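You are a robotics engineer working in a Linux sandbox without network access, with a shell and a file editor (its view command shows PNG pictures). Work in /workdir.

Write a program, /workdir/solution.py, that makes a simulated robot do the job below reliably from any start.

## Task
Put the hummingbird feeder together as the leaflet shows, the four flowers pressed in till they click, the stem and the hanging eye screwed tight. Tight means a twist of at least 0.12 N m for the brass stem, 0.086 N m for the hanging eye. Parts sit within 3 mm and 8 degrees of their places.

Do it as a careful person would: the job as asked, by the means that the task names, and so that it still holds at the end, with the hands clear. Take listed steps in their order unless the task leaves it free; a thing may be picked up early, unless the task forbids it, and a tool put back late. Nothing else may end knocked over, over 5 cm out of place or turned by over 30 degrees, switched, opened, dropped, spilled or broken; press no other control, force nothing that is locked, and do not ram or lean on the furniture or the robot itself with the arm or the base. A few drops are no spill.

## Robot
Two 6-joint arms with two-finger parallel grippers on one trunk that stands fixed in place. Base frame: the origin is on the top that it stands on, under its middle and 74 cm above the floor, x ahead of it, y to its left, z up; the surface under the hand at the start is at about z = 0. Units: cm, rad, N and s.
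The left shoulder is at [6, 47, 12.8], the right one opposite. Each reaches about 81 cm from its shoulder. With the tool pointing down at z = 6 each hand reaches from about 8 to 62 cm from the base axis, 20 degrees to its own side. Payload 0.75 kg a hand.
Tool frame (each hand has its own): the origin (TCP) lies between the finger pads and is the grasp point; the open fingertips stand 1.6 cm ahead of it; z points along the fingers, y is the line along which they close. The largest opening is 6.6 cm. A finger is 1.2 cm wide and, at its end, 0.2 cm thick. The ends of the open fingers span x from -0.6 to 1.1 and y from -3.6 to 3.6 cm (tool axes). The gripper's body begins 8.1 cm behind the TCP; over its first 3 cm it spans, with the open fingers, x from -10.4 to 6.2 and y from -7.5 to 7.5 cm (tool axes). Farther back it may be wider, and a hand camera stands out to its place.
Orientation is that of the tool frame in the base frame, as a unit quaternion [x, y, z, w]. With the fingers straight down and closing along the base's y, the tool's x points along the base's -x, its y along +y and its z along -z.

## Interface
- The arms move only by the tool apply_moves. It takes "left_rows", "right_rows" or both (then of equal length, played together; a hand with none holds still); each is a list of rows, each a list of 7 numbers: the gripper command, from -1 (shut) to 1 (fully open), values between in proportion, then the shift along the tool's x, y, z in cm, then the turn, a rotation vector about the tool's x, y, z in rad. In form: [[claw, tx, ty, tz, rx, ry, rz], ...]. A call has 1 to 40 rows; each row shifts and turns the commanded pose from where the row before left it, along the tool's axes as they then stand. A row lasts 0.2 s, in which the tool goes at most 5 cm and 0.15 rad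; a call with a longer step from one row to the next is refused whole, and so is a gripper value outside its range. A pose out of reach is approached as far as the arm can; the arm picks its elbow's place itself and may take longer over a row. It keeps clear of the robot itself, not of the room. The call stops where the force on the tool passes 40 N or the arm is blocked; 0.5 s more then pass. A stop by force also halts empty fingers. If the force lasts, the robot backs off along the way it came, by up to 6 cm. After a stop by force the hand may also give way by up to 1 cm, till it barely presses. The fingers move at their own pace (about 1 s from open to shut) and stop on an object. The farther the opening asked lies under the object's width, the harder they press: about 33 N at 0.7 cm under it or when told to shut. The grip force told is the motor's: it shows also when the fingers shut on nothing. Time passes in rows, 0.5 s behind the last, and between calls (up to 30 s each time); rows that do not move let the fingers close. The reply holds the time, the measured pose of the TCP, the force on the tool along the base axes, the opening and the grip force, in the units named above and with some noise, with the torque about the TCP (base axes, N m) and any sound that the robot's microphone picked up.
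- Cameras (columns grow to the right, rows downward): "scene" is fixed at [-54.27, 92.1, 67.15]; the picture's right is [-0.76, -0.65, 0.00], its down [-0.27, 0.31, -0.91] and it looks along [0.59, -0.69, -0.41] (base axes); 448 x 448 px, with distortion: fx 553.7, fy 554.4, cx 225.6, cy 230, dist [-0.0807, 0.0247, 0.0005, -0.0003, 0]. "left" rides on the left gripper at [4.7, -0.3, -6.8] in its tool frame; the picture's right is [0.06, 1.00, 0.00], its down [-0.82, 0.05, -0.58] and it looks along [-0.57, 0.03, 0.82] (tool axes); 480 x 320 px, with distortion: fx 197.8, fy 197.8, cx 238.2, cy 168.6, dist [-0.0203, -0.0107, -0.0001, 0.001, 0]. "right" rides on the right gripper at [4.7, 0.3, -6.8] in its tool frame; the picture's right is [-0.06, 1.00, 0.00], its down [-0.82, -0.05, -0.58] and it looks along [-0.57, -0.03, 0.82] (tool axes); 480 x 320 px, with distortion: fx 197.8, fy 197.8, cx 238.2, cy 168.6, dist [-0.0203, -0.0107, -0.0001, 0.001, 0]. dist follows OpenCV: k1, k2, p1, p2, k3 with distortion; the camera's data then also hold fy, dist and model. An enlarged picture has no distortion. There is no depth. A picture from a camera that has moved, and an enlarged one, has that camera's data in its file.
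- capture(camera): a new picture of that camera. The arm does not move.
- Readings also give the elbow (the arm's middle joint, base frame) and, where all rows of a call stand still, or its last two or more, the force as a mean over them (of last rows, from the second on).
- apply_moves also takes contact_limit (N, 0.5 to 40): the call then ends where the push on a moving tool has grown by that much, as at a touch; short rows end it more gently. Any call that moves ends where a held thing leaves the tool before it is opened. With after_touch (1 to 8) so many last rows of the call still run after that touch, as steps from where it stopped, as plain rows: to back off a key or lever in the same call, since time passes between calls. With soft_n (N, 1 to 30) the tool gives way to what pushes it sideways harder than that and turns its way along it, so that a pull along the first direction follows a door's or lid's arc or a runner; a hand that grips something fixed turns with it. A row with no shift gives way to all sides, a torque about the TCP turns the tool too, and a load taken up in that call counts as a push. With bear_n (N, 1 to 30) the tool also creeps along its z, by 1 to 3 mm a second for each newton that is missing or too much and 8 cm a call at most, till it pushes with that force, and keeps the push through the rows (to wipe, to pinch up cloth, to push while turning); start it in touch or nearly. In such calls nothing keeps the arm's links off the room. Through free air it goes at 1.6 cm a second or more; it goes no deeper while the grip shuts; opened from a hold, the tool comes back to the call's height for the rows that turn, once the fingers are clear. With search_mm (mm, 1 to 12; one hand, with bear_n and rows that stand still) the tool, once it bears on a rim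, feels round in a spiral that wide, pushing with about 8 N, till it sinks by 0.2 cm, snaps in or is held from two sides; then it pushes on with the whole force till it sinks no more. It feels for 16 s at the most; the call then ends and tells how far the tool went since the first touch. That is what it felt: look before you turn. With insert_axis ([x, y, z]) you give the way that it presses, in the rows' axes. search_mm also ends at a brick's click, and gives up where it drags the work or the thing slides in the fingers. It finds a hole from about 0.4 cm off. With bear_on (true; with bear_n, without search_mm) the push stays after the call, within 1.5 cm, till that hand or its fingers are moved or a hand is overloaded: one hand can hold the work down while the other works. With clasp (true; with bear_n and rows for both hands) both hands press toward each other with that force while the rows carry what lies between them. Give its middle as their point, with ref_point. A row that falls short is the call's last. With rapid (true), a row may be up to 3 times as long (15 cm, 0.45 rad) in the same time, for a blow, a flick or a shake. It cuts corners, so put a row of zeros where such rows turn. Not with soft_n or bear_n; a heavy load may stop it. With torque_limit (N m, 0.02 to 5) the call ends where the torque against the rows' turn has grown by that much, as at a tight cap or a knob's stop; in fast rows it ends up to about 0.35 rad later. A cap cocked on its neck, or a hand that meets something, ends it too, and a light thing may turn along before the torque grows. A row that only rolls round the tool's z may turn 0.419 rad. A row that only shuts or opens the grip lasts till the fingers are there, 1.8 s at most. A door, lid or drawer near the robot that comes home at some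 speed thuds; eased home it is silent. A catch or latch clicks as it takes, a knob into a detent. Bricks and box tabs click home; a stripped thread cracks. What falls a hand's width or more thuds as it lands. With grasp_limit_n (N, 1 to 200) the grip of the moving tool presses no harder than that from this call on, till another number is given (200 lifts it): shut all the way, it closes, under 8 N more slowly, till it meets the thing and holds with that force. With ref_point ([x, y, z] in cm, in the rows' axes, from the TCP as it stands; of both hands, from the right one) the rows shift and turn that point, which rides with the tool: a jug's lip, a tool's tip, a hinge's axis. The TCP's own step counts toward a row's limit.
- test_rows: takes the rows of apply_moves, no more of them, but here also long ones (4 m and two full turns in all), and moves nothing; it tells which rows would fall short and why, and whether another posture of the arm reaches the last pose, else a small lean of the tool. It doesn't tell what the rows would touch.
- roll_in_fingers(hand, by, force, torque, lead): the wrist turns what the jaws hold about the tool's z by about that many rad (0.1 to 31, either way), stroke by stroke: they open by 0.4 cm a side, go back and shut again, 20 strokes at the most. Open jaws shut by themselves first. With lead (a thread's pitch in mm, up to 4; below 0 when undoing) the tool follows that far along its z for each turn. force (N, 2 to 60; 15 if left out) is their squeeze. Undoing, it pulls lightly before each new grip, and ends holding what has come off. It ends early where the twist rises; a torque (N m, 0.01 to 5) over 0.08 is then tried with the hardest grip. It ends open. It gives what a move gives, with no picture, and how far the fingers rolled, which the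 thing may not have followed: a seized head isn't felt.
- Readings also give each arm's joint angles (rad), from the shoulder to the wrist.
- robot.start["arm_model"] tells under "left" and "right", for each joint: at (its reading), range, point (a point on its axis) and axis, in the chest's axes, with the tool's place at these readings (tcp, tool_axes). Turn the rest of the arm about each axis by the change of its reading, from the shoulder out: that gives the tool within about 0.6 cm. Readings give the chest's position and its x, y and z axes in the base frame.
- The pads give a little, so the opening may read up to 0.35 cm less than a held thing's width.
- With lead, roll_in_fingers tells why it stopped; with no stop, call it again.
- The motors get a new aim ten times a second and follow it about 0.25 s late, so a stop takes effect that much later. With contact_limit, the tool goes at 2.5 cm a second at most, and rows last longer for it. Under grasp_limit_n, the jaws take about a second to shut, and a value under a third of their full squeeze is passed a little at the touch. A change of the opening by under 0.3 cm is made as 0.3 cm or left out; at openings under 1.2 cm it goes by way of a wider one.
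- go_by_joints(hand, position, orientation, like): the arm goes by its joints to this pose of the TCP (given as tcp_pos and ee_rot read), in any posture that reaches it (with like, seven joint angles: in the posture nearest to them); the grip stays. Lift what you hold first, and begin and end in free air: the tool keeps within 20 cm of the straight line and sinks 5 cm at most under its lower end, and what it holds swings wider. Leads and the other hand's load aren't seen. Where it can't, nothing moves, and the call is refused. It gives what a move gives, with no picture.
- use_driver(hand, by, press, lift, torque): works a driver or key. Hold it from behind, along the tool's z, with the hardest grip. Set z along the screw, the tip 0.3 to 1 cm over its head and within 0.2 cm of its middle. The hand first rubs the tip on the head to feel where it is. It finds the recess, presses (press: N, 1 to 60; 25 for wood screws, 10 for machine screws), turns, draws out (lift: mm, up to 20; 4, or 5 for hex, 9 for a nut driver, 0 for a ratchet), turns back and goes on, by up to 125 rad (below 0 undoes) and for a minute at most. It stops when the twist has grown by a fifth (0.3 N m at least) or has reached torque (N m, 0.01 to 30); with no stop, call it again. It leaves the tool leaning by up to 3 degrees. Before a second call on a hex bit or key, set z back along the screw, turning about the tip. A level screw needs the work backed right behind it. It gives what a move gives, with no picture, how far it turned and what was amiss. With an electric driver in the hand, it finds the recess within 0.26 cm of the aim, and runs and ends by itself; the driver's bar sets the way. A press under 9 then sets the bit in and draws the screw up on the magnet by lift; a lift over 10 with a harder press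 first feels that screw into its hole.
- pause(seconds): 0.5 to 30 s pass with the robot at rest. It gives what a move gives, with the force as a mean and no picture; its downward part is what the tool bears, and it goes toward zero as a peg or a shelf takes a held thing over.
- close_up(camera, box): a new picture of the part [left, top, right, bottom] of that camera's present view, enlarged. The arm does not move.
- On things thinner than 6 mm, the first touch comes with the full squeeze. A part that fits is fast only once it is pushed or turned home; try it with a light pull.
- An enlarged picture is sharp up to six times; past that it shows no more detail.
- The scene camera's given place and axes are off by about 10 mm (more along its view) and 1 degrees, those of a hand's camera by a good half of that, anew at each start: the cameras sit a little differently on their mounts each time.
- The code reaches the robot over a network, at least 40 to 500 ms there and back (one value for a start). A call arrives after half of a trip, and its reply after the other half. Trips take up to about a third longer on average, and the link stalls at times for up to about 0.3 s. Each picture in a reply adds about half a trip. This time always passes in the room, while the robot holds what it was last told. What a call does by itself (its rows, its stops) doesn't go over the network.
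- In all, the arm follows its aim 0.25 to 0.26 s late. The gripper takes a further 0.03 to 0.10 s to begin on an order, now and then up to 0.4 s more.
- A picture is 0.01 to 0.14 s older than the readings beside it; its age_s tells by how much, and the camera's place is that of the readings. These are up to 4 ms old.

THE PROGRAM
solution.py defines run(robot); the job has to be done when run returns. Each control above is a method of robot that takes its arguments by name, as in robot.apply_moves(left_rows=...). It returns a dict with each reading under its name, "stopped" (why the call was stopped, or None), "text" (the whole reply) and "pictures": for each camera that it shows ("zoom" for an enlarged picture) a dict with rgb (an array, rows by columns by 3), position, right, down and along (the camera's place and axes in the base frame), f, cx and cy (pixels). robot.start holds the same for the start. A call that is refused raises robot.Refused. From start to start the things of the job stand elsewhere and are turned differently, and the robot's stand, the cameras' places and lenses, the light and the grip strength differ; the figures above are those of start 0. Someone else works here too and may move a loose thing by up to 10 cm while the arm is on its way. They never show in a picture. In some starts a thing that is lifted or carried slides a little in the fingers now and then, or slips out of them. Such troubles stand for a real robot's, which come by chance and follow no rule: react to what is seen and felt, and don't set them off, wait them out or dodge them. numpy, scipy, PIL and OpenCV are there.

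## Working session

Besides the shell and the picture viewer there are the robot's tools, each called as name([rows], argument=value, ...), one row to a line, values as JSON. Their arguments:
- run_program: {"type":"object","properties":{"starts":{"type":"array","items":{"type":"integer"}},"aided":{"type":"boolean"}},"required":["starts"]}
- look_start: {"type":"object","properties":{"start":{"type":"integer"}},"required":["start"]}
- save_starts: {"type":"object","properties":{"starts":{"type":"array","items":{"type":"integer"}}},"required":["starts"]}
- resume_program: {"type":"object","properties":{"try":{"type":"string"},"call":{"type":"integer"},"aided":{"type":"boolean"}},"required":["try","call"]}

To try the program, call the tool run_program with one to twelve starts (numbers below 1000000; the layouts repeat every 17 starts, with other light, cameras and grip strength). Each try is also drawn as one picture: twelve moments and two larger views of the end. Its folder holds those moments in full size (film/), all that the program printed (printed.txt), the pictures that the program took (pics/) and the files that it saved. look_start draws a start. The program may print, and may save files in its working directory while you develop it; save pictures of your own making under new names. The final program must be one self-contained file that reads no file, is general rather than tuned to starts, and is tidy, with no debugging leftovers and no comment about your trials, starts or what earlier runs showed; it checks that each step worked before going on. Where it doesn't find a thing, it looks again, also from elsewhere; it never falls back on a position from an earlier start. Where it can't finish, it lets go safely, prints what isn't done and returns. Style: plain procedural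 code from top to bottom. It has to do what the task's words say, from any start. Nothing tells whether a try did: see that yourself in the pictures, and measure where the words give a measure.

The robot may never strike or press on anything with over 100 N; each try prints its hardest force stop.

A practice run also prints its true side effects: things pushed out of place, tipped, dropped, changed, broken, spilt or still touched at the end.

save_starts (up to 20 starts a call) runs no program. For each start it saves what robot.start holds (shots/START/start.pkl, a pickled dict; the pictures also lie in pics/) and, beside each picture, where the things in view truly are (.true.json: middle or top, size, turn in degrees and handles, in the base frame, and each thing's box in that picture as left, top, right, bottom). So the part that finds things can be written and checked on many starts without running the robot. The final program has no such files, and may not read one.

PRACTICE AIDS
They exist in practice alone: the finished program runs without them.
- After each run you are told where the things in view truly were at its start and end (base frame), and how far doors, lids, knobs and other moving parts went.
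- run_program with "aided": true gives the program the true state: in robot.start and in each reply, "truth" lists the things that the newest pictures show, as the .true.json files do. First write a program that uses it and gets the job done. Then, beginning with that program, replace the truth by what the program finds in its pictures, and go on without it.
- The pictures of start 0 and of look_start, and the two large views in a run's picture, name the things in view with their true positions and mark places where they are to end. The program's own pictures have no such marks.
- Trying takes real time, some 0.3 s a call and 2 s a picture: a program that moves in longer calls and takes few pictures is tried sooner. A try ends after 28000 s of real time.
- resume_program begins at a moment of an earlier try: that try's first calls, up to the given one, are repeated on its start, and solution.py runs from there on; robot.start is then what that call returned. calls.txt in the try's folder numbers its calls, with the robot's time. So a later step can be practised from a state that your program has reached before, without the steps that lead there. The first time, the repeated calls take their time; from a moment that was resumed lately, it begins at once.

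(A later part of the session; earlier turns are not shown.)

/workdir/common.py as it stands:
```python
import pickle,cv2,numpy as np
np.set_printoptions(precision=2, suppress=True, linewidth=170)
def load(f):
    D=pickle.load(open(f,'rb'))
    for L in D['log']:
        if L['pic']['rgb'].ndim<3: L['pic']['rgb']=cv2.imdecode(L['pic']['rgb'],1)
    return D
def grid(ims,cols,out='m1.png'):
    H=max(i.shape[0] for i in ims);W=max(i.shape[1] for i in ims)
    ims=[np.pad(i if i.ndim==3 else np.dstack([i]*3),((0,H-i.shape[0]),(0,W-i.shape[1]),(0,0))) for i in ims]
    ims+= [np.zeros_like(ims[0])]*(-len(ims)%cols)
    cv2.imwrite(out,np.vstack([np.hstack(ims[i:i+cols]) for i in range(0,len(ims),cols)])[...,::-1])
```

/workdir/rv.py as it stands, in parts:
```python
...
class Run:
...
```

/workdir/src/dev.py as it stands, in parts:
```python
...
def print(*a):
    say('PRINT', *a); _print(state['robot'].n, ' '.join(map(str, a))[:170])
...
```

```bash
cd /workdir && cat src/dev.py src/d_shapes.py src/h_room.py
```

```text
# ================================================================ DEV ONLY
import pickle, time, traceback, copy, sys
np.set_printoptions(precision=2, suppress=True, linewidth=170)
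LOG = []; EVENTS = []; FIXED = {}
class Spy:
    def __init__(s, robot): s.r = robot; s.start = robot.start; s.Refused = robot.Refused; s.n = 0; s.truth = robot.start.get('truth')
    def __getattr__(s, name):
        def call(**kw):
            r = getattr(s.r, name)(**kw); s.n += 1
            if r.get('truth'): s.truth = r['truth']
            e = {k: v for k, v in r.items() if k not in ('pictures', 'text')}
            e['pictures'] = {c: dict(p, rgb=cv2.imencode('.jpg', p['rgb'][..., ::-1], [1, 97, cv2.IMWRITE_JPEG_SAMPLING_FACTOR, cv2.IMWRITE_JPEG_SAMPLING_FACTOR_444])[1]) for c, p in r.get('pictures', {}).items()}
            if e['pictures']: e['state'] = copy.deepcopy({k: state[k] for k in ('parts', 'feeder', 'site', 'claw', 'aim', 'trail', 'errors', 'block', 'setbacks') if k in state})
            heard = [l for l in r['text'].splitlines() if l.startswith('heard')]; e['heard'] = heard
            LOG.append((name, kw, e))
            if r.get('stopped'): say('stopped:', r['stopped'][:90])
            if heard: say(*heard)
            return r
        return call
DEPTH = [0]
TRACE = []; _print = print; MOST_SETBACKS = 6
def say(*a): TRACE.append(' '.join(map(str, ('%4d %5.0f %s' % (state['robot'].n, state['reading']['clock'], ' ' * DEPTH[0]),) + a)))
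def print(*a):
    say('PRINT', *a); _print(state['robot'].n, ' '.join(map(str, a))[:170])
def dev_truth(name, near=None):
    T = [t for t in (state['robot'].truth or []) if name in t['name'] and (name != 'feeder')]
    return sorted(T, key=lambda t: 0 if near is None else np.linalg.norm(t['centre'] - near))
def vs(kind, pose):
    c = middle_of(single(kind), pose); T = dev_truth(kind, c)
    return '%s %s t%.0f' % (kind, c, np.degrees(tipped(pose))) + (' | true t%d err %s' % (T[0]['tilt'], c - T[0]['centre']) if T else '')
LAST = {}
def trace(name, before=None, after=None):
    f = globals().get(name)
    if f is None: return
    def g(*a, **k):
        if before: say(name, before(*a, **k))
        DEPTH[0] += bool(before)
        try: r = f(*a, **k)
        finally: DEPTH[0] -= bool(before)
        LAST[name] = r
        if after:
            t = after(r, *a, **k)
            if t is not None: say(name + ':', t)
        if name in ('sight_held', 'sight_feeder', 'sight_standing', 'sight_across', 'aim'): EVENTS.append((state['robot'].n, name, copy.deepcopy(r), a[1]['kind'] if len(a) > 1 and isinstance(a[1], dict) else None))
        return r
    globals()[name] = g
def hand_state(h): return '%s tip %s push %.1f w %.2f' % (h[0].upper(), placed(TIP, tool_pose(h)), push(h), opening(h))
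for n in ('set_dish', 'fit_cover', 'set_flower', 'fit_screw', 'fit_moat', 'free_hands', 'look_around', 'tighten_stem', 'tighten_eye', 'hold_feeder', 'screw_down', 'press_flower'): trace(n, lambda *a: '=====')
for n in ('fit', 'locate', 'recognise', 'best_grip'): trace(n)
for n in ('take_stock', 'look_around'): trace(n, None, lambda r, *a: ' '.join('%s%.0f%s' % (p['kind'], np.degrees(tipped(p['pose'])), centre(p)[:2].round().astype(int)) for p in state['parts']))
trace('nudge', lambda p: p['kind']); trace('best_push', None, lambda r, *a: '%s %s %s' % (r[0], r[1][0], r[2][0]))
trace('choose_site', None, lambda r: r)
trace('take', lambda p: p['kind'], lambda r, p: '%s %s skew %.2f foot %s' % (hand_state(r[0]), r[1], skew_of(p), p['held'][0]))
trace('identify', None, lambda r, h, p: '%s %.2f %s  grip %s' % (h, LAST['recognise'][0], vs(p['kind'], LAST['recognise'][1]), {k: round(float(v), 2) for k, v in LAST['best_grip'].items() if k != 'hand'}))
trace('sight_across', None, lambda r, v, p: '%.2f %s' % (LAST['locate'][1], vs(p['kind'], r)))
trace('in_line', None, lambda r, p, h: r)
trace('sight_standing', None, lambda r, v, p: '%.2f %s' % (LAST['locate'][1], vs(p['kind'], r)))
trace('sight_held', None, lambda r, v, p, *a: '%.2f %s  held %s ax %s' % (fit(single(p['kind']), r, [v], 0.01, 0.001)[1], vs(p['kind'], r), p['held'][0], p['held'][1][:2, 2]))
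trace('sight_feeder', None, lambda r, v, *a: '%.2f %s lean %s' % (LAST['locate'][1], vs('cover', compose(r, (2.1 * UP, np.eye(3)))) if fitted('cover') else vs('dish', r), r[1][:2, 2]))
trace('put_down', lambda h, p, s: p['kind'], lambda r, h, p, s: vs(p['kind'], p['pose']))
trace('enter', lambda h, p, *a: p['kind'])
def aim_note(r, h, p, entry, viewer):
    tool = tool_pose(h); d = placed(p['held'][0], r) - placed(p['held'][0], tool); A = about(2, bearing(tool[1][:, 0])); t = ''
    T, F = dev_truth(p['kind'], placed(p['held'][0], tool)), dev_truth('cover' if fitted('cover') else 'dish')
    if T and F and p['kind'] != 'flower': t = 'true %s' % (np.append(np.subtract(F[0]['centre'], T[0]['centre'])[:2], entry[2] - T[0]['foot_top_z'][0]) @ A)
    elif T: t = 'true z %.2f' % (entry[2] - T[0]['foot_top_z'][0])
    return 'move %s %s' % (d @ A, t)
trace('aim', None, aim_note)
trace('sink', None, lambda r, h, pt, z, *a: '%s gap %.2f %s' % (r, placed(pt, tool_pose(h))[2] - z, hand_state(h)))
trace('bear', None, lambda r, h, f: '%.0f %s' % (f, hand_state(h)) if push(h) > 19 and opening(h) < 0.5 else None)
trace('roll', None, lambda r, h, a, *b, **k: None if a < 0 else 'q5 %.2f Mz %.2f %s other %.0f' % (joints(h)[5], state['reading'][h + '_moment'][2], hand_state(h), push(OTHER[h])))
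STEPS.update(dish=set_dish, cover=fit_cover, stem=partial(fit_screw, 'stem'), moat=fit_moat, eye=partial(fit_screw, 'eye'))
main_run = run
def run(robot):
    t0 = time.time()
    try:
        main_run(Spy(robot))
    except Exception:
        print(' > '.join('%s:%d' % (f.name, f.lineno) for f in traceback.extract_tb(sys.exc_info()[2]) if f.name != 'g'), repr(sys.exc_info()[1]))
    finally:
        st = {k: v for k, v in robot.start.items() if k != 'pictures'}
        pickle.dump(dict(start=st, log=LOG, events=EVENTS, fixed={k: state.get(k) for k in ('errors', 'wood', 'tips', 'table', 'fixtures', 'block')}), open('log.pkl', 'wb'))
        open('trace.txt', 'w').write('\n'.join(TRACE) + '\n')
        print('calls', len(LOG), 'real', round(time.time() - t0), 'cpu', round(time.process_time()), 'clock', state['reading']['clock'])


# ---------------------------------------------------------------- shapes

# Cross sections (radius, height) of the parts, which are round but for the details in part_edges.
SECTIONS = {
    "dish": [[(0, 0.25), (0.9, 0.25), (0.9, 4.4), (0.7, 4.7), (0.3, 4.7), (0.3, 5.9), (0, 5.9)]],
    "cover": [[(0.98, 0.9), (2, 0.9), (2, 0), (7.6, 0), (7.6, 0.9), (7.4, 1.1), (1.72, 1.1), (1.72, 2.7), (0.98, 2.7)],
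              [(9.15, 0), (9.55, 0), (9.55, 0.5), (9.15, 0.5)]],
    "flower": [[(0, 0), (0.32, 0), (0.45, 0.88), (0.83, 0.95), (1.17, 1.45), (1.27, 2.15), (1.15, 2.15),
                (0.6, 1.52), (0.5, 2.0), (0.19, 2.1), (0.19, 1.2), (0, 1.2)]],
    "stem": [[(0.3, 0), (1.35, 0), (1.35, 1.4), (0.7, 1.4), (0.7, 8.5), (0.3, 8.5), (0.3, 11.4), (0, 11.4), (0, 1), (0.3, 1)]],
    "moat": [[(0.35, 0), (2.5, 0), (2.7, 2), (2.4, 2), (2.3, 0.3), (0.8, 0.3), (0.8, 2), (0.35, 2)]],
    "eye": [[(0.3, 0), (0.95, 0), (0.95, 1.6), (0, 1.6), (0, 0.9), (0.3, 0.9)]]}
DISH_WALL = [(6.4, 0.25), (6.7, 0), (7.0, 2.7), (6.8, 2.7)]  # clear, so it hides nothing
PETALS = (1.45, 0.174, 2.2)  # mean radius, its swing and the height of the flower's rim
RING = (1.17, 0.23, 2.9)  # the eye's ring: radius, the wire's radius and the height of its middle
PORT_RADIUS, PORTS = 0.5, 4.7 * about(2, np.arange(4) * np.pi / 2)[:, :, 0] + 1.1 * UP
LENGTH = {"dish": 5.9, "cover": 2.7, "flower": 2.2, "stem": 11.4, "moat": 2.0, "eye": 4.3}
RADIUS = {"dish": 7.0, "cover": 9.6, "flower": 1.5, "stem": 1.35, "moat": 2.7, "eye": 1.4}
COLOUR = {"dish": "pale", "cover": "red", "flower": "yellow", "stem": "brass", "moat": "green", "eye": "brass"}
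SYMMETRY = {"cover": 4, "flower": 5, "eye": 2}
CELL = 0.05


def circle(radius, height, count=None):
    angle = np.linspace(0, 2 * np.pi, count or int(14 + 22 * np.sqrt(radius)), endpoint=False)
    return np.column_stack([radius * np.cos(angle), radius * np.sin(angle), np.full_like(angle, height)])


def crease(points):
    """Edge rows (point, direction, radius, slope, side) of a sharp closed edge."""
    along = unit(np.roll(points, -1, axis=0) - np.roll(points, 1, axis=0))
    return np.column_stack([points, along, np.tile([0, 0, 1], (len(points), 1))])


def flanks(points, along, radius, slope):
    """Edge rows of both outlines of a round surface whose axis runs through these points."""
    rows = np.column_stack([points, np.broadcast_to(along, points.shape), radius + 0 * points[:, 0], slope + 0 * points[:, 0]])
    return np.vstack([np.column_stack([rows, np.full(len(rows), side)]) for side in (-1, 1)])


def petals():
    points = circle(1, 0, 60)
    return points * (PETALS[0] + PETALS[1] * np.cos(5 * np.arctan2(points[:, 1:2], points[:, :1]))) + PETALS[2] * UP


def ring():
    return circle(RING[0], 0, 40)[:, [0, 2, 1]] + RING[2] * UP


def cover_marks():
    """Edge rows of what shows how the cover is turned: its spokes and its ports."""
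    ways = heading(np.pi / 4 + np.arange(4) * np.pi / 2)
    spokes = [flanks(np.outer(np.arange(7.8, 9, 0.1), way) + 0.25 * UP, way, 0.27, 0) for way in ways]
    return np.vstack(spokes + [crease(circle(PORT_RADIUS, 0) + port) for port in PORTS])


def part_edges(kind):
    rows = []
    for section in map(np.array, SECTIONS[kind] + [DISH_WALL] * (kind == "dish")):
        sides = np.roll(section, -1, axis=0) - section
        bends = np.sum(unit(sides) * unit(np.roll(sides, 1, axis=0)), axis=1)
        for (radius, z), (out, up), bend in zip(section, sides, bends):
            if radius > 0 and bend < 0.75 and not (kind == "flower" and z > 2.1):
                rows.append(crease(circle(radius, z)))
            if radius > 0 and up > 0.25:
                share = np.linspace(0, 1, int(3 + 5 * up ** 0.7))[1:-1]
                rows.append(flanks(np.outer(z + up * share, UP), UP, radius + out * share, -out / up))
    if kind == "cover":
        rows.append(cover_marks())
    if kind == "flower":
        rows.append(crease(petals()))
    if kind == "eye":
        rows.append(flanks(ring(), crease(ring())[:, 3:6], RING[1], 0))
    return np.vstack(rows)


@cache
def skin(kind):
    """Points all over a part's surface."""
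    step, points = max(LENGTH[kind], 2 * RADIUS[kind]) / 40, []
    for section in map(np.array, SECTIONS[kind] + [DISH_WALL + [(0, 0)]] * (kind == "dish")):
        for start, end in zip(section, np.roll(section, -1, axis=0)):
            for radius, z in np.linspace(start, end, int(np.linalg.norm(end - start) / step) + 1, endpoint=False):
                points.append(circle(radius, z, int(6.3 * radius / step) + 1))
    if kind == "flower":
        points += [petals() * [share, share, 1] for share in (0.9, 0.95, 1)]
    if kind == "eye":
        points += [ring() + RING[1] * way for way in np.vstack([np.eye(3), -np.eye(3)])]
    return np.vstack(points)


@cache
def shape(*stack):
    """Edges and cross-section map of parts (kind, height) that share an axis."""
    edges, solid = [], np.zeros((int(20 / CELL), int(10 / CELL)), np.uint8)
    for kind, z in stack:
        rows = part_edges(kind) + z * np.eye(9)[2]
        edges.append(rows[rows[:, 2] > 3] if kind == "dish" and len(stack) > 1 else rows)
        for section in SECTIONS[kind]:
            cv2.fillPoly(solid, [np.round(np.add(section, [0, z + 0.5]) / CELL).astype(np.int32)], 1)
    return {"stack": stack, "edges": np.vstack(edges), "solid": cv2.erode(solid, np.ones((3, 3))) > 0,
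            "middle": UP * (stack[0][1] + LENGTH[stack[0][0]] / 2)}


def single(kind):
    return shape((kind, 0))


# ---------------------------------------------------------------- room to move

GAP_STEPS = np.array([0, 0.25, 0.5, 0.75, 1.0, 1.5, 2.0, 3.0, 4.0])
PEGS = np.array([[2.8, -4, 2.6], [2.8, 4, 2.6]])
# The gripper's rail, body, bracket and camera: opposite corners in the tool frame.
HAND_BOXES = [((-2.2, -7.5, -10), (2.2, 7.5, -7.6)), ((-4.2, -2.8, -22), (2.2, 2.8, -8)),
              ((-11.3, -2.5, -13.5), (-4, 2.5, -9)), ((2, -1, -9.4), (6.3, 1, -7.3))]
ELBOW_ROOM = 50.5  # how far to the side an elbow may go


def arm_points(hand, q, width, load=None):
    """Points of the hand, its load and the forearm's underside at joint readings q, and the gap each needs."""
    boxes = [np.stack(np.meshgrid(*[np.linspace(a, b, int((b - a) / 1.8) + 2) for a, b in zip(*box)]), axis=-1) for box in HAND_BOXES]
    points = np.vstack([*finger_points(width), *[box.reshape(-1, 3) for box in boxes]])
    if load:
        points = np.vstack([points, placed(skin(load["kind"])[::11], load["held"])])
    pos, rot, elbow = forward(hand, np.nan_to_num(q) + state["errors"][hand][:6])
    wrist = pos - WRIST_TO_TCP * rot[..., 2]
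    forearm = np.linspace(wrist, elbow, 15, axis=-2) - 3 * UP
    need = np.concatenate([np.interp(points[:, 2], [-7, 1.55], [1.3, 0.3]), np.full(15, 2.5)])
    return np.concatenate([points @ np.swapaxes(rot, -1, -2) + pos[..., None, :], forearm], axis=-2), need


def height_map(skip=None):
    """How high the fixtures, the block's pegs and all parts but one stand on the table."""
    heights = state["fixtures"].copy()
    clouds = [part_points(part) for part in state["parts"] if part is not skip and "held" not in part]
    points = np.vstack(clouds + [placed(circle(0.3, 0) + peg, state["block"]) for peg in PEGS])
    np.maximum.at(heights, plan_cells(points), points[:, 2])
    return np.float32(np.where(heights > 0, heights, -10))


def obstacles(hand=None, skip=None):
    """For each spot of the table the greatest height within each of GAP_STEPS, and, for a hand, the other arm."""
    heights, sizes = height_map(skip), 2 * np.round(GAP_STEPS[1:] / PLAN_CELL).astype(int) + 1
    relief = np.dstack([cv2.dilate(heights, cv2.getStructuringElement(cv2.MORPH_ELLIPSE, (size, size))) for size in sizes])
    other = OTHER.get(hand)
    return relief, other and KDTree(arm_points(other, joints(other), opening(other), load_of(other))[0])


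def gaps(around, points):
    """How far these points are from the obstacles around and from the block."""
    relief, other_arm = around
    gap = np.hypot(np.maximum(points[..., 2:] - relief[plan_cells(points)], 0), GAP_STEPS[:-1]).min(axis=-1)
    gap = np.minimum(gap, np.linalg.norm(np.maximum(abs(placed(points, inverse(state["block"]))) - BLOCK, 0), axis=-1))
    if other_arm:
        gap = np.minimum(gap, other_arm.query(points, distance_upper_bound=4.5)[0] - 0.5)
    return np.maximum(gap, 1e-3)


def strain(hand, q):
    """How near postures come to the joints' ends and to full stretch; infinite where they cannot be had."""
    q = np.nan_to_num(q)
    room = np.maximum(np.minimum(q - JOINT_LOW, JOINT_HIGH - q), 1e-3)
    cost = ((0.12 / room) ** 2).sum(axis=-1) + (0.4 / np.maximum(q[..., 2] - UPPER_ARM_BEND, 1e-3)) ** 2
    return np.where((cost < 12) & (abs(forward(hand, q)[2][..., 1]) < ELBOW_ROOM), cost, np.inf)


def effort(hand, pos, rot, width, around):
    """The cost of each of these tool poses, by strain and by lack of room; infinite where there is none.
    After a setback the costs are stirred, so that what has failed is not tried in just the same way again."""
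    q = joints_for(hand, pos, rot)
    cost = strain(hand, q) + min(state["setbacks"], 2) * np.random.default_rng(state["setbacks"]).random(len(q))
    able = np.isfinite(cost)
    if able.any():
        points, need = arm_points(hand, q[able], width)
        tight = need / gaps(around, points)
        free = (tight.max(axis=1) < 1.4) & (points[..., 2] > 0.6 * need).all(axis=1)
        cost[able] += np.where(free, 2 * tight.max(axis=1) ** 2 + 0.03 * (tight ** 4).sum(axis=1), np.inf)
    return cost


def cheapest(hand, pos, rot, width, extra=0.0, skip=None):
    cost = effort(hand, pos, rot, width, obstacles(hand, skip)) + extra
    if not np.isfinite(cost.min()):
        raise Trouble("the %s hand finds no room" % hand)
    return pos[cost.argmin()], rot[cost.argmin()]


def lifted(hand, pose, by):
    """A pose that much higher, leaning in or out as far as the arm needs to get there with ease."""
    pos, leans = pose[0] + max(by, 0) * UP, np.arange(-10, 11) * 0.08 * (by > 0)
    rots = turn(np.outer(leans, heading(joints_for(hand, *pose)[0] + np.pi / 2))) @ pose[1]
    return pos, rots[np.argmin(strain(hand, joints_for(hand, pos, rots)) + 10 * abs(leans) + (leans != 0))]


def load_of(hand):
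    return next((part for part in state["parts"] if "held" in part and part["hand"] == hand), None)


def travel(hand, goal):
    """Go up, across and down to a pose; with a load, no higher than it takes to clear everything."""
    start, around, ways = tool_pose(hand), obstacles(hand), []
    for detour in (False, True):
        for height in range(3, 34, 3):
            ends = [lifted(hand, pose, height - pose[0][2]) for pose in (start, goal)]
            stops = [joints_for(hand, *pose) for pose in ends]
            if detour:
                stops.insert(1, joints_for(hand, *survey_pose(hand, 28, 20, height, -0.8, 0, 0)))
            if np.isnan(stops).any():
                continue
            route = np.vstack([sweep(hand, a, b) for a, b in zip(stops, stops[1:])])
            points, need = arm_points(hand, route, opening(hand), load_of(hand))
            room = min((np.minimum(gaps(around, points), points[..., 2]) - need).min(), 1.5)
            if abs(forward(hand, route)[2][:, 1]).max() < ELBOW_ROOM + 1:
                ways.append((room - 0.01 * abs(height - (0 if load_of(hand) else 14)) - 0.3 * detour, ends, route))
    room, ends, route = max(ways, key=lambda way: way[0], default=(-9, None, None))
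    if room < -1:
        raise Trouble("the %s arm finds no way" % hand)
    if ends[0][0][2] > start[0][2] + 0.5:
        go(hand, ends[0])
    follow(hand, route)
    if ends[1][0][2] > goal[0][2] + 0.5:
        go(hand, goal)


def park_pose(hand):
    return survey_pose(hand, 33, 38, 25, 0, 0, 0)


def park(hand):
    if np.linalg.norm(tool_pose(hand)[0] - park_pose(hand)[0]) > 5:
        travel(hand, park_pose(hand))


def land(hand, goal, point, clear, limit=11, step=0.6, below=0.0):
    """From clear cm above, bring a point of the tool down on its goal; False if it meets something first."""
    go(hand, raised(hand, goal, clear))
    settle(hand, goal, point)
    return sink(hand, point, placed(point, goal)[2] - below, limit, step)


def ease(hand):
    """Take the push off what the hand rests on."""
    for _ in range(3):
        if push(hand) > 6:
            bear(hand, 2)


def press(hand, force):
    """Build up a downward push of about this many N on what the hand rests on."""
    for _ in range(9):
        if push(hand) < force - 1.5:
            bear(hand, force)
```

```bash
cd /workdir && ls runs | tail -12; cat runs/036*/printed.txt | cut -c1-150 | head -120; cat q5.py q4.py
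```

```text
034_start14
034_start15
034_start16
034_start2
034_start7
035_start0
035_start1
035_start11
035_start14
035_start15
035_start3
036_start1
c 169 s 143 e 72
7 [0.01] q -1.717 w 1.75 c 169 s 142 e 67
14 [0.0] q -1.599 w 1.75 
21 [0.01] q -1.475 w 1.75 
28 [0.02] q -1.356 w 1.75 
34 [0.05] q -1.232 w 1.75 c 169 s 115 e 66
41 [0.02] q -1.115 w 1.75 
48 [0.09] q -0.997 w 1.75 
55 [0.03] q -0.880 w 1.75 
62 [0.06] q -0.757 w 1.75 c 169 s 88 e 65
69 [0.05] q -0.641 w 1.75 
76 [0.06] q -0.517 w 1.75 
83 [0.07] q -0.400 w 1.75 
89 [0.11] q -0.283 w 1.75 c 169 s 75 e 51
91 [0.11, 0.1, 0.07] q -0.248 w 1.75 c 169 s 73 e 51
93 [0.14, 0.09, 0.07] q -0.215 w 1.75 c 169 s 72 e 50
95 [0.09, 0.11, 0.09] q -0.182 w 1.75 c 168 s 72 e 49
97 [0.16, 0.11, 0.09] q -0.148 w 1.75 c 168 s 71 e 48
99 [0.12, 0.1, 0.08] q -0.112 w 1.75 c 168 s 70 e 47
101 [0.11, 0.09, 0.04] q -0.079 w 1.75 c 168 s 68 e 47
103 [0.11, 0.09, 0.09] q -0.047 w 1.75 c 168 s 67 e 47
105 [0.12, 0.09, 0.09] q -0.009 w 1.75 c 168 s 66 e 46
107 [0.17, 0.1, 0.09] q 0.028 w 1.75 c 168 s 65 e 45
109 [0.13, 0.1, 0.08] q 0.063 w 1.75 c 168 s 64 e 44
111 [0.09, 0.11, 0.09] q 0.099 w 1.75 c 168 s 62 e 44
113 [0.12, 0.1, 0.11] q 0.126 w 1.75 c 168 s 62 e 42
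115 [0.12, 0.09, 0.1] q 0.162 w 1.75 c 168 s 60 e 42
117 [0.15, 0.13, 0.08] q 0.195 w 1.75 c 168 s 59 e 42
119 [0.18, 0.13, 0.07] q 0.230 w 1.75 c 168 s 58 e 41
121 [0.17, 0.12, 0.09] q 0.265 w 1.75 c 168 s 57 e 40
123 [0.22, 0.17, 0.15] q 0.302 w 1.75 c 168 s 56 e 39
125 [0.23, 0.13, 0.13] q 0.337 w 1.76 c 167 s 56 e 39
127 [0.17, 0.12, 0.1] q 0.372 w 1.76 c 167 s 55 e 38
129 [0.16, 0.12, 0.1] q 0.407 w 1.76 c 167 s 53 e 38
131 [0.16, 0.1, 0.07] q 0.442 w 1.76 c 167 s 52 e 37
133 [0.22, 0.15, 0.16] q 0.473 w 1.76 c 167 s 51 e 36
136 [0.15, 0.15, 0.12] q 0.508 w 1.76 c 167 s 50 e 36
138 [0.15, 0.11, 0.12] q 0.543 w 1.76 c 167 s 49 e 35
140 [0.22, 0.13, 0.15] q 0.576 w 1.76 c 167 s 48 e 34
142 [0.2, 0.17, 0.14] q 0.614 w 1.76 c 167 s 47 e 33
144 [0.17, 0.17, 0.1] q 0.651 w 1.78 c 167 s 46 e 33
146 [0.21, 0.15, 0.14] q 0.682 w 1.78 c 167 s 46 e 32
148 [0.2, 0.18, 0.14] q 0.721 w 1.78 c 167 s 45 e 31
150 [0.23, 0.18, 0.18] q 0.749 w 1.78 c 167 s 44 e 31
152 [0.18, 0.13, 0.13] q 0.792 w 1.82 c 167 s 43 e 31
154 [0.22, 0.15, 0.16] q 0.827 w 1.82 c 167 s 43 e 30
[0.17, -0.11, -0.03] c 167 s 43 e 30
from rv import *
import re
for name in sys.argv[1:]:
    R=Run(name); T=open('runs/%s/trace.txt'%name).read().splitlines()
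    a=[int(l.split()[0]) for l in T if 'tighten_stem' in l][0]; b=[int(l.split()[0]) for l in T if 'fit_moat' in l][0]
    print(name); on=False
    for n in range(a,b):
        nm,kw,r=R.log[n-1]
        if 'grasp_limit_n' in kw: on=True; h=[h for h in C.HANDS if h+'_rows' in kw][0]
        if on:
            R.at(n); p=C.tool_pose(h); o=C.OTHER[h]
            print('  ',n,'yaw %.2f w %.2f g %.0f'%(C.bearing(p[1][:,1]),C.opening(h),r[h+'_grasp_force']),C.placed(C.TIP+[.55,0,0],p).round(2),'M',r[h+'_moment'],'F',r[h+'_wrist_force'],'| other %.0f'%C.push(o),C.placed(C.TIP,C.tool_pose(o)).round(2)[:2])
            if C.opening(h)>4: break
from rv import *
import re
for name in sys.argv[1:]:
    R=Run(name); T=open('runs/%s/trace.txt'%name).read().splitlines()
    marks={int(l.split()[0]):l.split()[2][:9] for l in T if re.search('tighten_|fit_moat|torque grew',l)}
    out=[]; last=None
    for n,(nm,kw,r) in enumerate(R.log,1):
        if n in marks: out.append('<%s>'%marks[n])
        if r.get('truth') and r['pictures'] and out:
            y={k:t['yaw'] for t in r['truth'] for k in('dish','cover','stem','eye') if k in t['name'] and (k!='eye' or t['centre'][2]>17)}
            if 'cover' in y and 'stem' in y:
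                w=lambda a:(a+180)%360-180
                t='c%d d%s s%d'%(y['cover'],'%d'%w(y['dish']-y['cover']) if 'dish' in y else '?',w(y['stem']-y['cover']))+(' e%d'%w(y['eye']-y['stem']) if 'eye' in y and any('stop' in o for o in out[-3:]+out[:0]) or 'eye' in y and '<tighten_e>' in out else '')
                key=re.sub(r' d\S+','',t)
                if key!=last: out.append('['+t+']'); last=key
    print(name,'grip',max(r.get('left_grasp_force',0) for _,_,r in R.log),' '.join(out))
```

```bash
cd /workdir && cat seg.sh; ./seg.sh 035_start1 1060 1160 150; python3 q4.py 035_start1 035_start14 035_start15 035_start0 035_start3 035_start11
```

```text
#!/bin/bash
# seg.sh run from to : trace lines between call numbers
awk -v a=$2 -v b=$3 '{ if ($1 ~ /^[0-9]+$/) n=$1; if (n>=a && n<=b && NF) print }' $(ls runs/$1/trace.txt 2>/dev/null || echo runs/$1/printed.txt) | sed -E 's/ +/ /g; s/ grip \{.*//; s/\[ /[/g; s/ \]/]/g' | cut -c1-${4:-150}
1060 1534 sight_standing: 0.76 eye [17.45 -0.15 17.69] t0 | true t0 err [-0.05 -0.15 0.09]
1073 1549 sink: True gap 0.02 R tip [17.61 -0.04 15.9] push -5.1 w 4.03
1077 1557 roll: q5 1.66 Mz 0.03 R tip [17.31 0.26 15.75] push 16.3 w 1.75 other 17
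1085 1564 sight_standing: 0.77 eye [17.18 0.17 17.56] t1 | true t0 err [-0.02 -0.23 0.06]
1097 1577 sink: True gap 0.02 R tip [17.15 0.23 15.78] push -2.8 w 4.03
1102 1587 roll: q5 1.66 Mz 0.07 R tip [17.35 0.23 15.72] push 13.2 w 1.75 other 18
1108 1592 sight_standing: 0.72 eye [17.18 0.27 17.54] t1 | true t0 err [0.08 -0.23 0.04]
1118 1605 sink: True gap 0.07 R tip [17.18 0.29 15.8] push 0.7 w 4.03
1125 1610 stopped: stopped in row 13 (right hand): the torque grew by the amount asked; the commanded pose is
1125 1613 roll: q5 -0.20 Mz -0.16 R tip [17.24 0.33 15.75] push 3.2 w 1.75 other -0
1136 1623 sight_standing: 0.80 eye [17.18 0.25 17.49] t1 | true t0 err [-0.02 -0.15 -0.01]
1149 1637 sink: True gap -0.02 R tip [17.16 0.14 15.67] push 4.9 w 4.03
1153 1640 stopped: stopped in row 3 (right hand): the torque grew by the amount asked; the commanded pose is 
1153 1641 roll: q5 -0.92 Mz -0.18 R tip [17.2 0.1 15.36] push 1.7 w 1.75 other -0
035_start1 grip 33.4 <stopped:> [c-165 d113 s84] <stopped:> <tighten_s> [c-166 d114 s90] <fit_moat> [c-167 d113 s77] [c-169 d114 s78] [c-173 d113 s78] [c-175 d113 s78] [c-177 d114 s78] [c-177 d113 s77] [c-178 d113 s78] [c-179 d113 s78] [c178 d113 s78] [c178 d113 s77] [c176 d114 s78] [c175 d113 s77] [c170 d114 s78] [c169 d113 s143] <stopped:> [c169 d113 s72 e50] <stopped:> <tighten_e> [c169 d113 s67 e51]
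035_start14 grip 34.1 <stopped:> [c18 d-36 s139] <stopped:> <tighten_s> [c18 d-37 s135] <fit_moat> [c16 d-37 s121] [c15 d-37 s121] [c14 d-37 s121] [c13 d-37 s121] [c12 d-36 s122] [c11 d-36 s122] [c11 d-37 s121] [c11 d-36 s122] [c11 d-37 s121] [c10 d-36 s136] <stopped:> [c10 d-36 s117 e52] <stopped:> <tighten_e> [c10 d-36 s110 e58]
035_start15 grip 21.1 <stopped:> [c-170 d143 s46] <stopped:> <tighten_s> [c-170 d143 s45] [c-171 d143 s46] <fit_moat> [c-171 d143 s38] [c-172 d144 s39] [c-172 d143 s38] [c-174 d144 s39] [c-175 d143 s38] [c-176 d144 s39] [c-176 d143 s38] [c-176 d144 s39] [c-176 d143 s38] [c-178 d144 s39] <stopped:> [c-178 d144 s30 e-51] <stopped:> <tighten_e> [c-179 d143 s26 e-49]
035_start0 grip 33.8 <stopped:> [c-86 d-63 s-68] <stopped:> <tighten_s> [c-86 d-64 s-69] [c-87 d-64 s-68] <fit_moat> [c-89 d-64 s-78] [c-90 d-64 s-78] [c-91 d-63 s-77] [c-90 d-64 s-78] [c-91 d-64 s-78] [c-93 d-63 s-77] [c-94 d-64 s-77] [c-93 d-64 s-78] [c-94 d-64 s-78] [c-94 d-64 s-77] [c-95 d-64 s-78] [c-96 d-64 s-78] [c-96 d-64 s-77] [c-97 d-64 s-77] [c-96 d-64 s-78] <stopped:> [c-97 d-64 s-89 e172] <stopped:> <tighten_e> [c-98 d-64 s-92 e173]
035_start3 grip 34.0 <stopped:> [c-177 d171 s67] <stopped:> <tighten_s> [c-177 d171 s65] [c-178 d171 s66] <fit_moat> [c-179 d172 s56] [c180 d171 s56] [c178 d171 s56] [c177 d171 s56] [c176 d171 s56] [c175 d172 s56] [c175 d171 s55] [c173 d171 s56] [c174 d171 s56] <stopped:> [c173 d172 s51 e86] <stopped:> <tighten_e> [c172 d171 s47 e85]
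035_start11 grip 32.7 <stopped:> [c-84 d121 s-28] <stopped:> <tighten_s> [c-83 d120 s-32] [c-84 d121 s-32] <fit_moat> [c-88 d121 s-40] [c-87 d120 s-41] [c-88 d120 s-41] [c-90 d121 s-41] [c-92 d121 s-41] [c-93 d121 s-40] [c-93 d121 s-41] [c-92 d120 s-41] [c-93 d120 s-41] [c-93 d120 s-42] <stopped:> [c-93 d120 s-47 e-85] <stopped:> <tighten_e> [c-95 d121 s-51 e-86]
```

```bash
cd /workdir && python3 q5.py 035_start1 035_start15 035_start0 | cut -c1-170; cat cl.py rv.py
```

```text
035_start1
   650 yaw -2.92 w 2.74 g 33 [19.23 -0.67  5.64] M [-0.18, -0.01, 0.15] F [-0.7, -3.0, 7.8] | other 19 [21.91  3.57]
   651 yaw -3.01 w 2.74 g 33 [19.24 -0.51  5.51] M [-0.32, 0.36, 0.34] F [2.8, -2.3, 9.7] | other 20 [21.92  3.57]
   652 yaw -3.10 w 2.72 g 33 [19.26 -0.37  5.45] M [-0.26, 0.24, 0.28] F [3.5, 1.4, 5.9] | other 20 [21.93  3.57]
   653 yaw 3.07 w 2.56 g 33 [19.36 -0.13  5.42] M [-0.16, 0.22, 0.14] F [5.2, 11.0, 2.9] | other 19 [21.94  3.57]
   654 yaw 2.97 w 2.54 g 33 [19.41 -0.11  5.39] M [-0.29, 0.27, 0.11] F [4.6, 10.1, 3.2] | other 21 [21.94  3.56]
   655 yaw 2.87 w 2.54 g 32 [19.46 -0.1   5.37] M [-0.42, 0.14, 0.07] F [4.9, 10.5, 3.3] | other 19 [21.95  3.55]
   656 yaw 2.77 w 2.54 g 33 [19.42 -0.19  5.36] M [0.58, 0.03, 0.15] F [5.3, 3.7, 0.1] | other 18 [21.95  3.49]
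   657 yaw 2.69 w 2.56 g 33 [19.22 -0.36  5.34] M [0.5, 0.02, 0.29] F [3.3, 2.5, -0.3] | other 17 [21.85  3.34]
   658 yaw 2.67 w 4.64 g 0 [19.14 -0.38  5.33] M [0.3, 0.08, 0.14] F [0.9, 2.0, 0.3] | other 18 [21.85  3.34]
035_start15
   735 yaw -2.95 w 2.76 g 20 [21.38  0.78  4.94] M [-0.27, 0.18, 0.26] F [2.1, 2.1, 7.7] | other 21 [24.91  4.37]
   736 yaw -3.04 w 2.75 g 20 [21.39  0.84  4.85] M [-0.19, 0.28, 0.42] F [4.1, 8.6, 4.3] | other 20 [24.93  4.37]
   737 yaw 3.14 w 2.72 g 20 [21.4   0.84  4.79] M [-0.15, 0.38, 0.28] F [3.9, 9.8, 2.5] | other 21 [24.95  4.36]
   738 yaw 3.03 w 2.66 g 20 [21.41  0.84  4.72] M [-0.32, 0.22, 0.22] F [3.8, 9.3, 2.9] | other 21 [24.95  4.35]
   739 yaw 2.94 w 2.58 g 20 [21.45  0.81  4.65] M [-0.29, 0.31, 0.1] F [3.7, 10.9, 2.5] | other 21 [24.96  4.34]
   740 yaw 2.85 w 2.57 g 20 [21.43  0.82  4.66] M [0.03, 0.06, 0.18] F [2.6, 7.2, 0.0] | other 21 [24.97  4.32]
   741 yaw 2.76 w 2.57 g 20 [21.38  0.82  4.68] M [0.38, -0.1, 0.2] F [2.1, 3.6, -2.2] | other 20 [24.95  4.3 ]
   742 yaw 2.66 w 2.66 g 20 [21.26  0.65  4.66] M [0.41, -0.02, 0.32] F [2.1, -5.3, -2.1] | other 19 [24.89  4.22]
   743 yaw 2.57 w 2.71 g 20 [21.17  0.56  4.69] M [0.2, 0.02, 0.29] F [-0.4, -7.8, -1.0] | other 20 [24.88  4.21]
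   744 yaw 2.55 w 4.61 g 0 [21.08  0.55  4.64] M [0.26, -0.01, 0.21] F [-1.9, -9.4, -0.8] | other 20 [24.88  4.21]
035_start0
   955 yaw -2.89 w 2.70 g 33 [18.27  0.77  5.12] M [-0.16, 0.06, -0.04] F [-3.0, -10.4, 3.4] | other 22 [21.89  3.99]
   956 yaw -2.98 w 2.54 g 33 [18.27  1.04  5.04] M [-0.21, 0.29, 0.23] F [1.9, 0.4, 4.0] | other 23 [21.9   4.01]
   957 yaw -3.08 w 2.54 g 33 [18.3   1.07  5.04] M [-0.2, 0.44, 0.24] F [2.8, 2.4, 3.6] | other 22 [21.93  4.02]
   958 yaw 3.10 w 2.54 g 33 [18.3   1.12  5.02] M [-0.24, 0.3, 0.26] F [2.1, 2.2, 2.9] | other 23 [21.99  4.01]
   959 yaw 3.01 w 2.55 g 33 [18.29  1.18  5.  ] M [-0.45, 0.22, 0.22] F [3.0, 7.8, 3.5] | other 22 [22.  4.]
   960 yaw 2.90 w 2.56 g 33 [18.29  1.26  4.99] M [-0.41, 0.12, 0.11] F [3.5, 10.4, 3.3] | other 22 [22.02  3.98]
   961 yaw 2.90 w 4.56 g 0 [18.24  1.14  4.87] M [0.05, -0.1, 0.11] F [-0.4, 3.9, 0.8] | other 23 [22.02  3.97]
"""raw calls: cl.py run a b [hand]"""
from rv import *
R=Run(sys.argv[1])
for n in range(int(sys.argv[2]),int(sys.argv[3])+1):
    name,kw,r=R.log[n-1]
    try: R.at(n)
    except KeyError: pass
    hs=[h for h in C.HANDS if h+'_rows' in kw] or sys.argv[4:]
    print(n,name[:7],'%.1f'%r.get('clock',0),*['%s rows %d tip %s push %.1f w %.2f F %s M %s'%(h[0],len(kw.get(h+'_rows',[])),C.placed(C.TIP,C.tool_pose(h)),C.push(h),C.opening(h),r[h+'_wrist_force'],r[h+'_moment']) for h in (C.HANDS if '-b' in sys.argv else hs) if h+'_moment' in r],*r['heard'],(r.get('stopped') or '')[:60])
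"""view fits of a full run: python3 rv.py run n1 n2 ..."""
from off import *
from common import grid
import copy
class Run:
    def __init__(s, name):
        s.name = name; s.D = pickle.load(open(glob.glob('runs/%s/log.pkl' % name)[0], 'rb')); s.log = s.D['log']
    def at(s, n):
        """state and view at picture call n"""
        C.begin(Fake(s.D['start'])); C.state.update(copy.deepcopy(s.D['fixed']))
        C.state['reading'] = next((r for _, _, r in s.log[:n][::-1] if 'left_joint angles' in r), s.D['start'])
        name, kw, r = s.log[n - 1]; C.state.update(copy.deepcopy(r.get('state', {}))); C.state['errors'] = s.D['fixed']['errors']
        if not r['pictures']: return None
        v = C.make_view(kw['camera'], dec(list(r['pictures'].values())[0])); v['truth'] = r.get('truth') or []; v['n'] = n
        return v
    def events(s, n): return [e for e in s.D['events'] if e[0] == n]
def full(v, items, k=2, text=''):
    im = cv2.resize(np.clip(v['rgb'], 0, 255).astype(np.uint8), None, fx=k, fy=k, interpolation=cv2.INTER_CUBIC)
    for (m, p), cl in zip(items, [(0, 255, 255), (255, 0, 255), (0, 255, 0)] * 3):
        for x, y in (C.outline(m, p, v)[2] + .5) * k - .5: cv2.circle(im, (int(x * 8), int(y * 8)), 7, cl, -1, cv2.LINE_AA, 3)
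    cv2.putText(im, text, (2, 14), 0, 0.5, (255, 255, 255), 1, cv2.LINE_AA); return im
def items_of(R, n):
    out = []
    for _, name, pose, kind in R.events(n):
        if name in ('sight_held', 'sight_loose', 'sight_standing', 'sight_across'): out.append((C.single(kind), pose))
        if name == 'sight_feeder': out.append((C.shape(*[(k, round(p['seat'][0][2], 1)) for k in ('cover', 'dish', 'stem', 'moat') for p in C.fitted(k)]), pose))
    return out
if __name__ == '__main__':
    ims = []; crop = False
    for a in sys.argv[1:]:
        if a == '-c': crop = True
        elif '_' in a: R = Run(a)
        else:
            v = R.at(int(a)); it = items_of(R, int(a))
            ims.append(draw(v, it[:1], 400, text=a) if crop else full(v, it, 1.5, R.name + ' ' + a))
    grid(ims, 4 if crop else 2)
```

```bash
cd /workdir && cat > q6.py <<'E'
from rv import *
R=Run(sys.argv[1]); w=lambda a:(a+180)%360-180
for n in range(int(sys.argv[2]),int(sys.argv[3])+1):
    nm,kw,r=R.log[n-1]
    if r.get('truth') and r['pictures']:
        T={k:t for t in r['truth'] for k in('dish','cover','stem','eye','moat') if k in t['name']}
        print(n,' '.join('%s %d z%.1f t%d'%(k,t['yaw'],t['centre'][2],t['tilt']) for k,t in T.items()))
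E
python3 q6.py 035_start1 1030 1200; python3 cl.py 035_start1 1097 1108 | cut -c1-140; grep -n "torque grew" runs/035_start14/trace.txt | cut -c1-30
```

```text
1037 dish -70 z3.0 t0 cover 176 z3.5 t0 moat 30 z14.3 t0 stem -106 z10.5 t0 eye 138 z17.6 t0
1038 dish -70 z3.0 t0 cover 176 z3.5 t0 moat 30 z14.3 t0 stem -106 z10.5 t0 eye 138 z17.6 t0
1059 dish -72 z3.0 t0 cover 175 z3.5 t0 moat 28 z14.3 t0 stem -108 z10.5 t0 eye -43 z17.6 t0
1060 dish -72 z3.0 t0 cover 175 z3.5 t0 moat 28 z14.3 t0 stem -108 z10.5 t0 eye -43 z17.6 t0
1084 dish -76 z3.0 t0 cover 170 z3.5 t0 moat 24 z14.3 t0 stem -112 z10.5 t0 eye 137 z17.5 t0
1085 dish -76 z3.0 t0 cover 170 z3.5 t0 moat 24 z14.3 t0 stem -112 z10.5 t0 eye 137 z17.5 t0
1107 dish -78 z3.0 t0 cover 169 z3.5 t0 moat 121 z14.3 t0 stem -48 z10.5 t0 eye 26 z17.5 t0
1108 dish -78 z3.0 t0 cover 169 z3.5 t0 moat 121 z14.3 t0 stem -48 z10.5 t0 eye 26 z17.5 t0
1135 dish -78 z3.0 t0 cover 169 z3.5 t0 moat 49 z14.3 t0 stem -119 z10.5 t0 eye -69 z17.5 t0
1136 dish -78 z3.0 t0 cover 169 z3.5 t0 moat 49 z14.3 t0 stem -119 z10.5 t0 eye -69 z17.5 t0
1167 dish -78 z3.0 t0 cover 169 z3.5 t0 moat 45 z14.3 t0 stem -124 z10.5 t0 eye -73 z17.5 t0
1168 dish -78 z3.0 t0 cover 169 z3.5 t0 moat 45 z14.3 t0 stem -124 z10.5 t0 eye -73 z17.5 t0
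1097 apply_m 1576.9 r rows 2 tip [17.15  0.23 15.78] push -2.8 w 4.03 F [-4.6, -14.5, -4.9] M [0.34, -0.07, -0.05] 
1098 apply_m 1578.1 r rows 1 tip [17.16  0.24 15.78] push 1.3 w 1.75 F [-2.8, -11.2, 0.1] M [0.06, -0.1, 0.0] 
1099 apply_m 1578.9 r rows 1 tip [17.16  0.25 15.78] push 2.9 w 1.75 F [-2.5, -8.8, 1.5] M [0.3, 0.12, -0.06] 
1100 apply_m 1579.7 r rows 1 tip [17.16  0.25 15.78] push 2.8 w 1.75 F [-4.4, -20.1, -0.2] M [0.51, -0.1, -0.02] 
1101 apply_m 1580.7 r rows 1 tip [17.16  0.24 15.78] push 6.4 w 1.75 F [-3.1, -13.3, 4.9] M [0.12, -0.07, -0.04] 
1102 apply_m 1587.3 r rows 24 tip [17.35  0.23 15.72] push 13.2 w 1.75 F [0.9, 1.2, 13.8] M [-0.27, -0.14, 0.07] 
1103 apply_m 1588.1 r rows 1 tip [17.34  0.23 15.72] push 2.6 w 1.75 F [-2.4, -12.2, 0.9] M [0.29, -0.05, 0.01] 
1104 apply_m 1589.1 r rows 1 tip [17.26  0.26 15.69] push -0.3 w 4.03 F [-2.1, -10.0, -1.1] M [-0.07, -0.07, 0.0] 
1105 apply_m 1591.5 r rows 9 tip [17.27  0.38 15.57] push 11.4 w 4.00 F [3.8, 12.8, 12.6] M [-0.06, -0.15, -0.06] 
1106 apply_m 1592.5 r rows 2 tip [17.27  0.28 16.42] push -1.4 w 4.03 F [4.7, 15.6, -0.2] M [0.26, 0.01, -0.05] 
1107 capture 0.0 
1108 close_u 0.0 
172: 770  1308    stopped: sto
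176: 797  1344    stopped: sto
263:1381  2175    stopped: sto
267:1406  2202    stopped: stoTraceback (most recent call last):
  File "/workdir/q6.py", line 4, in <module>
    nm,kw,r=R.log[n-1]
            ~~~~~^^^^^
IndexError: list index out of range
```

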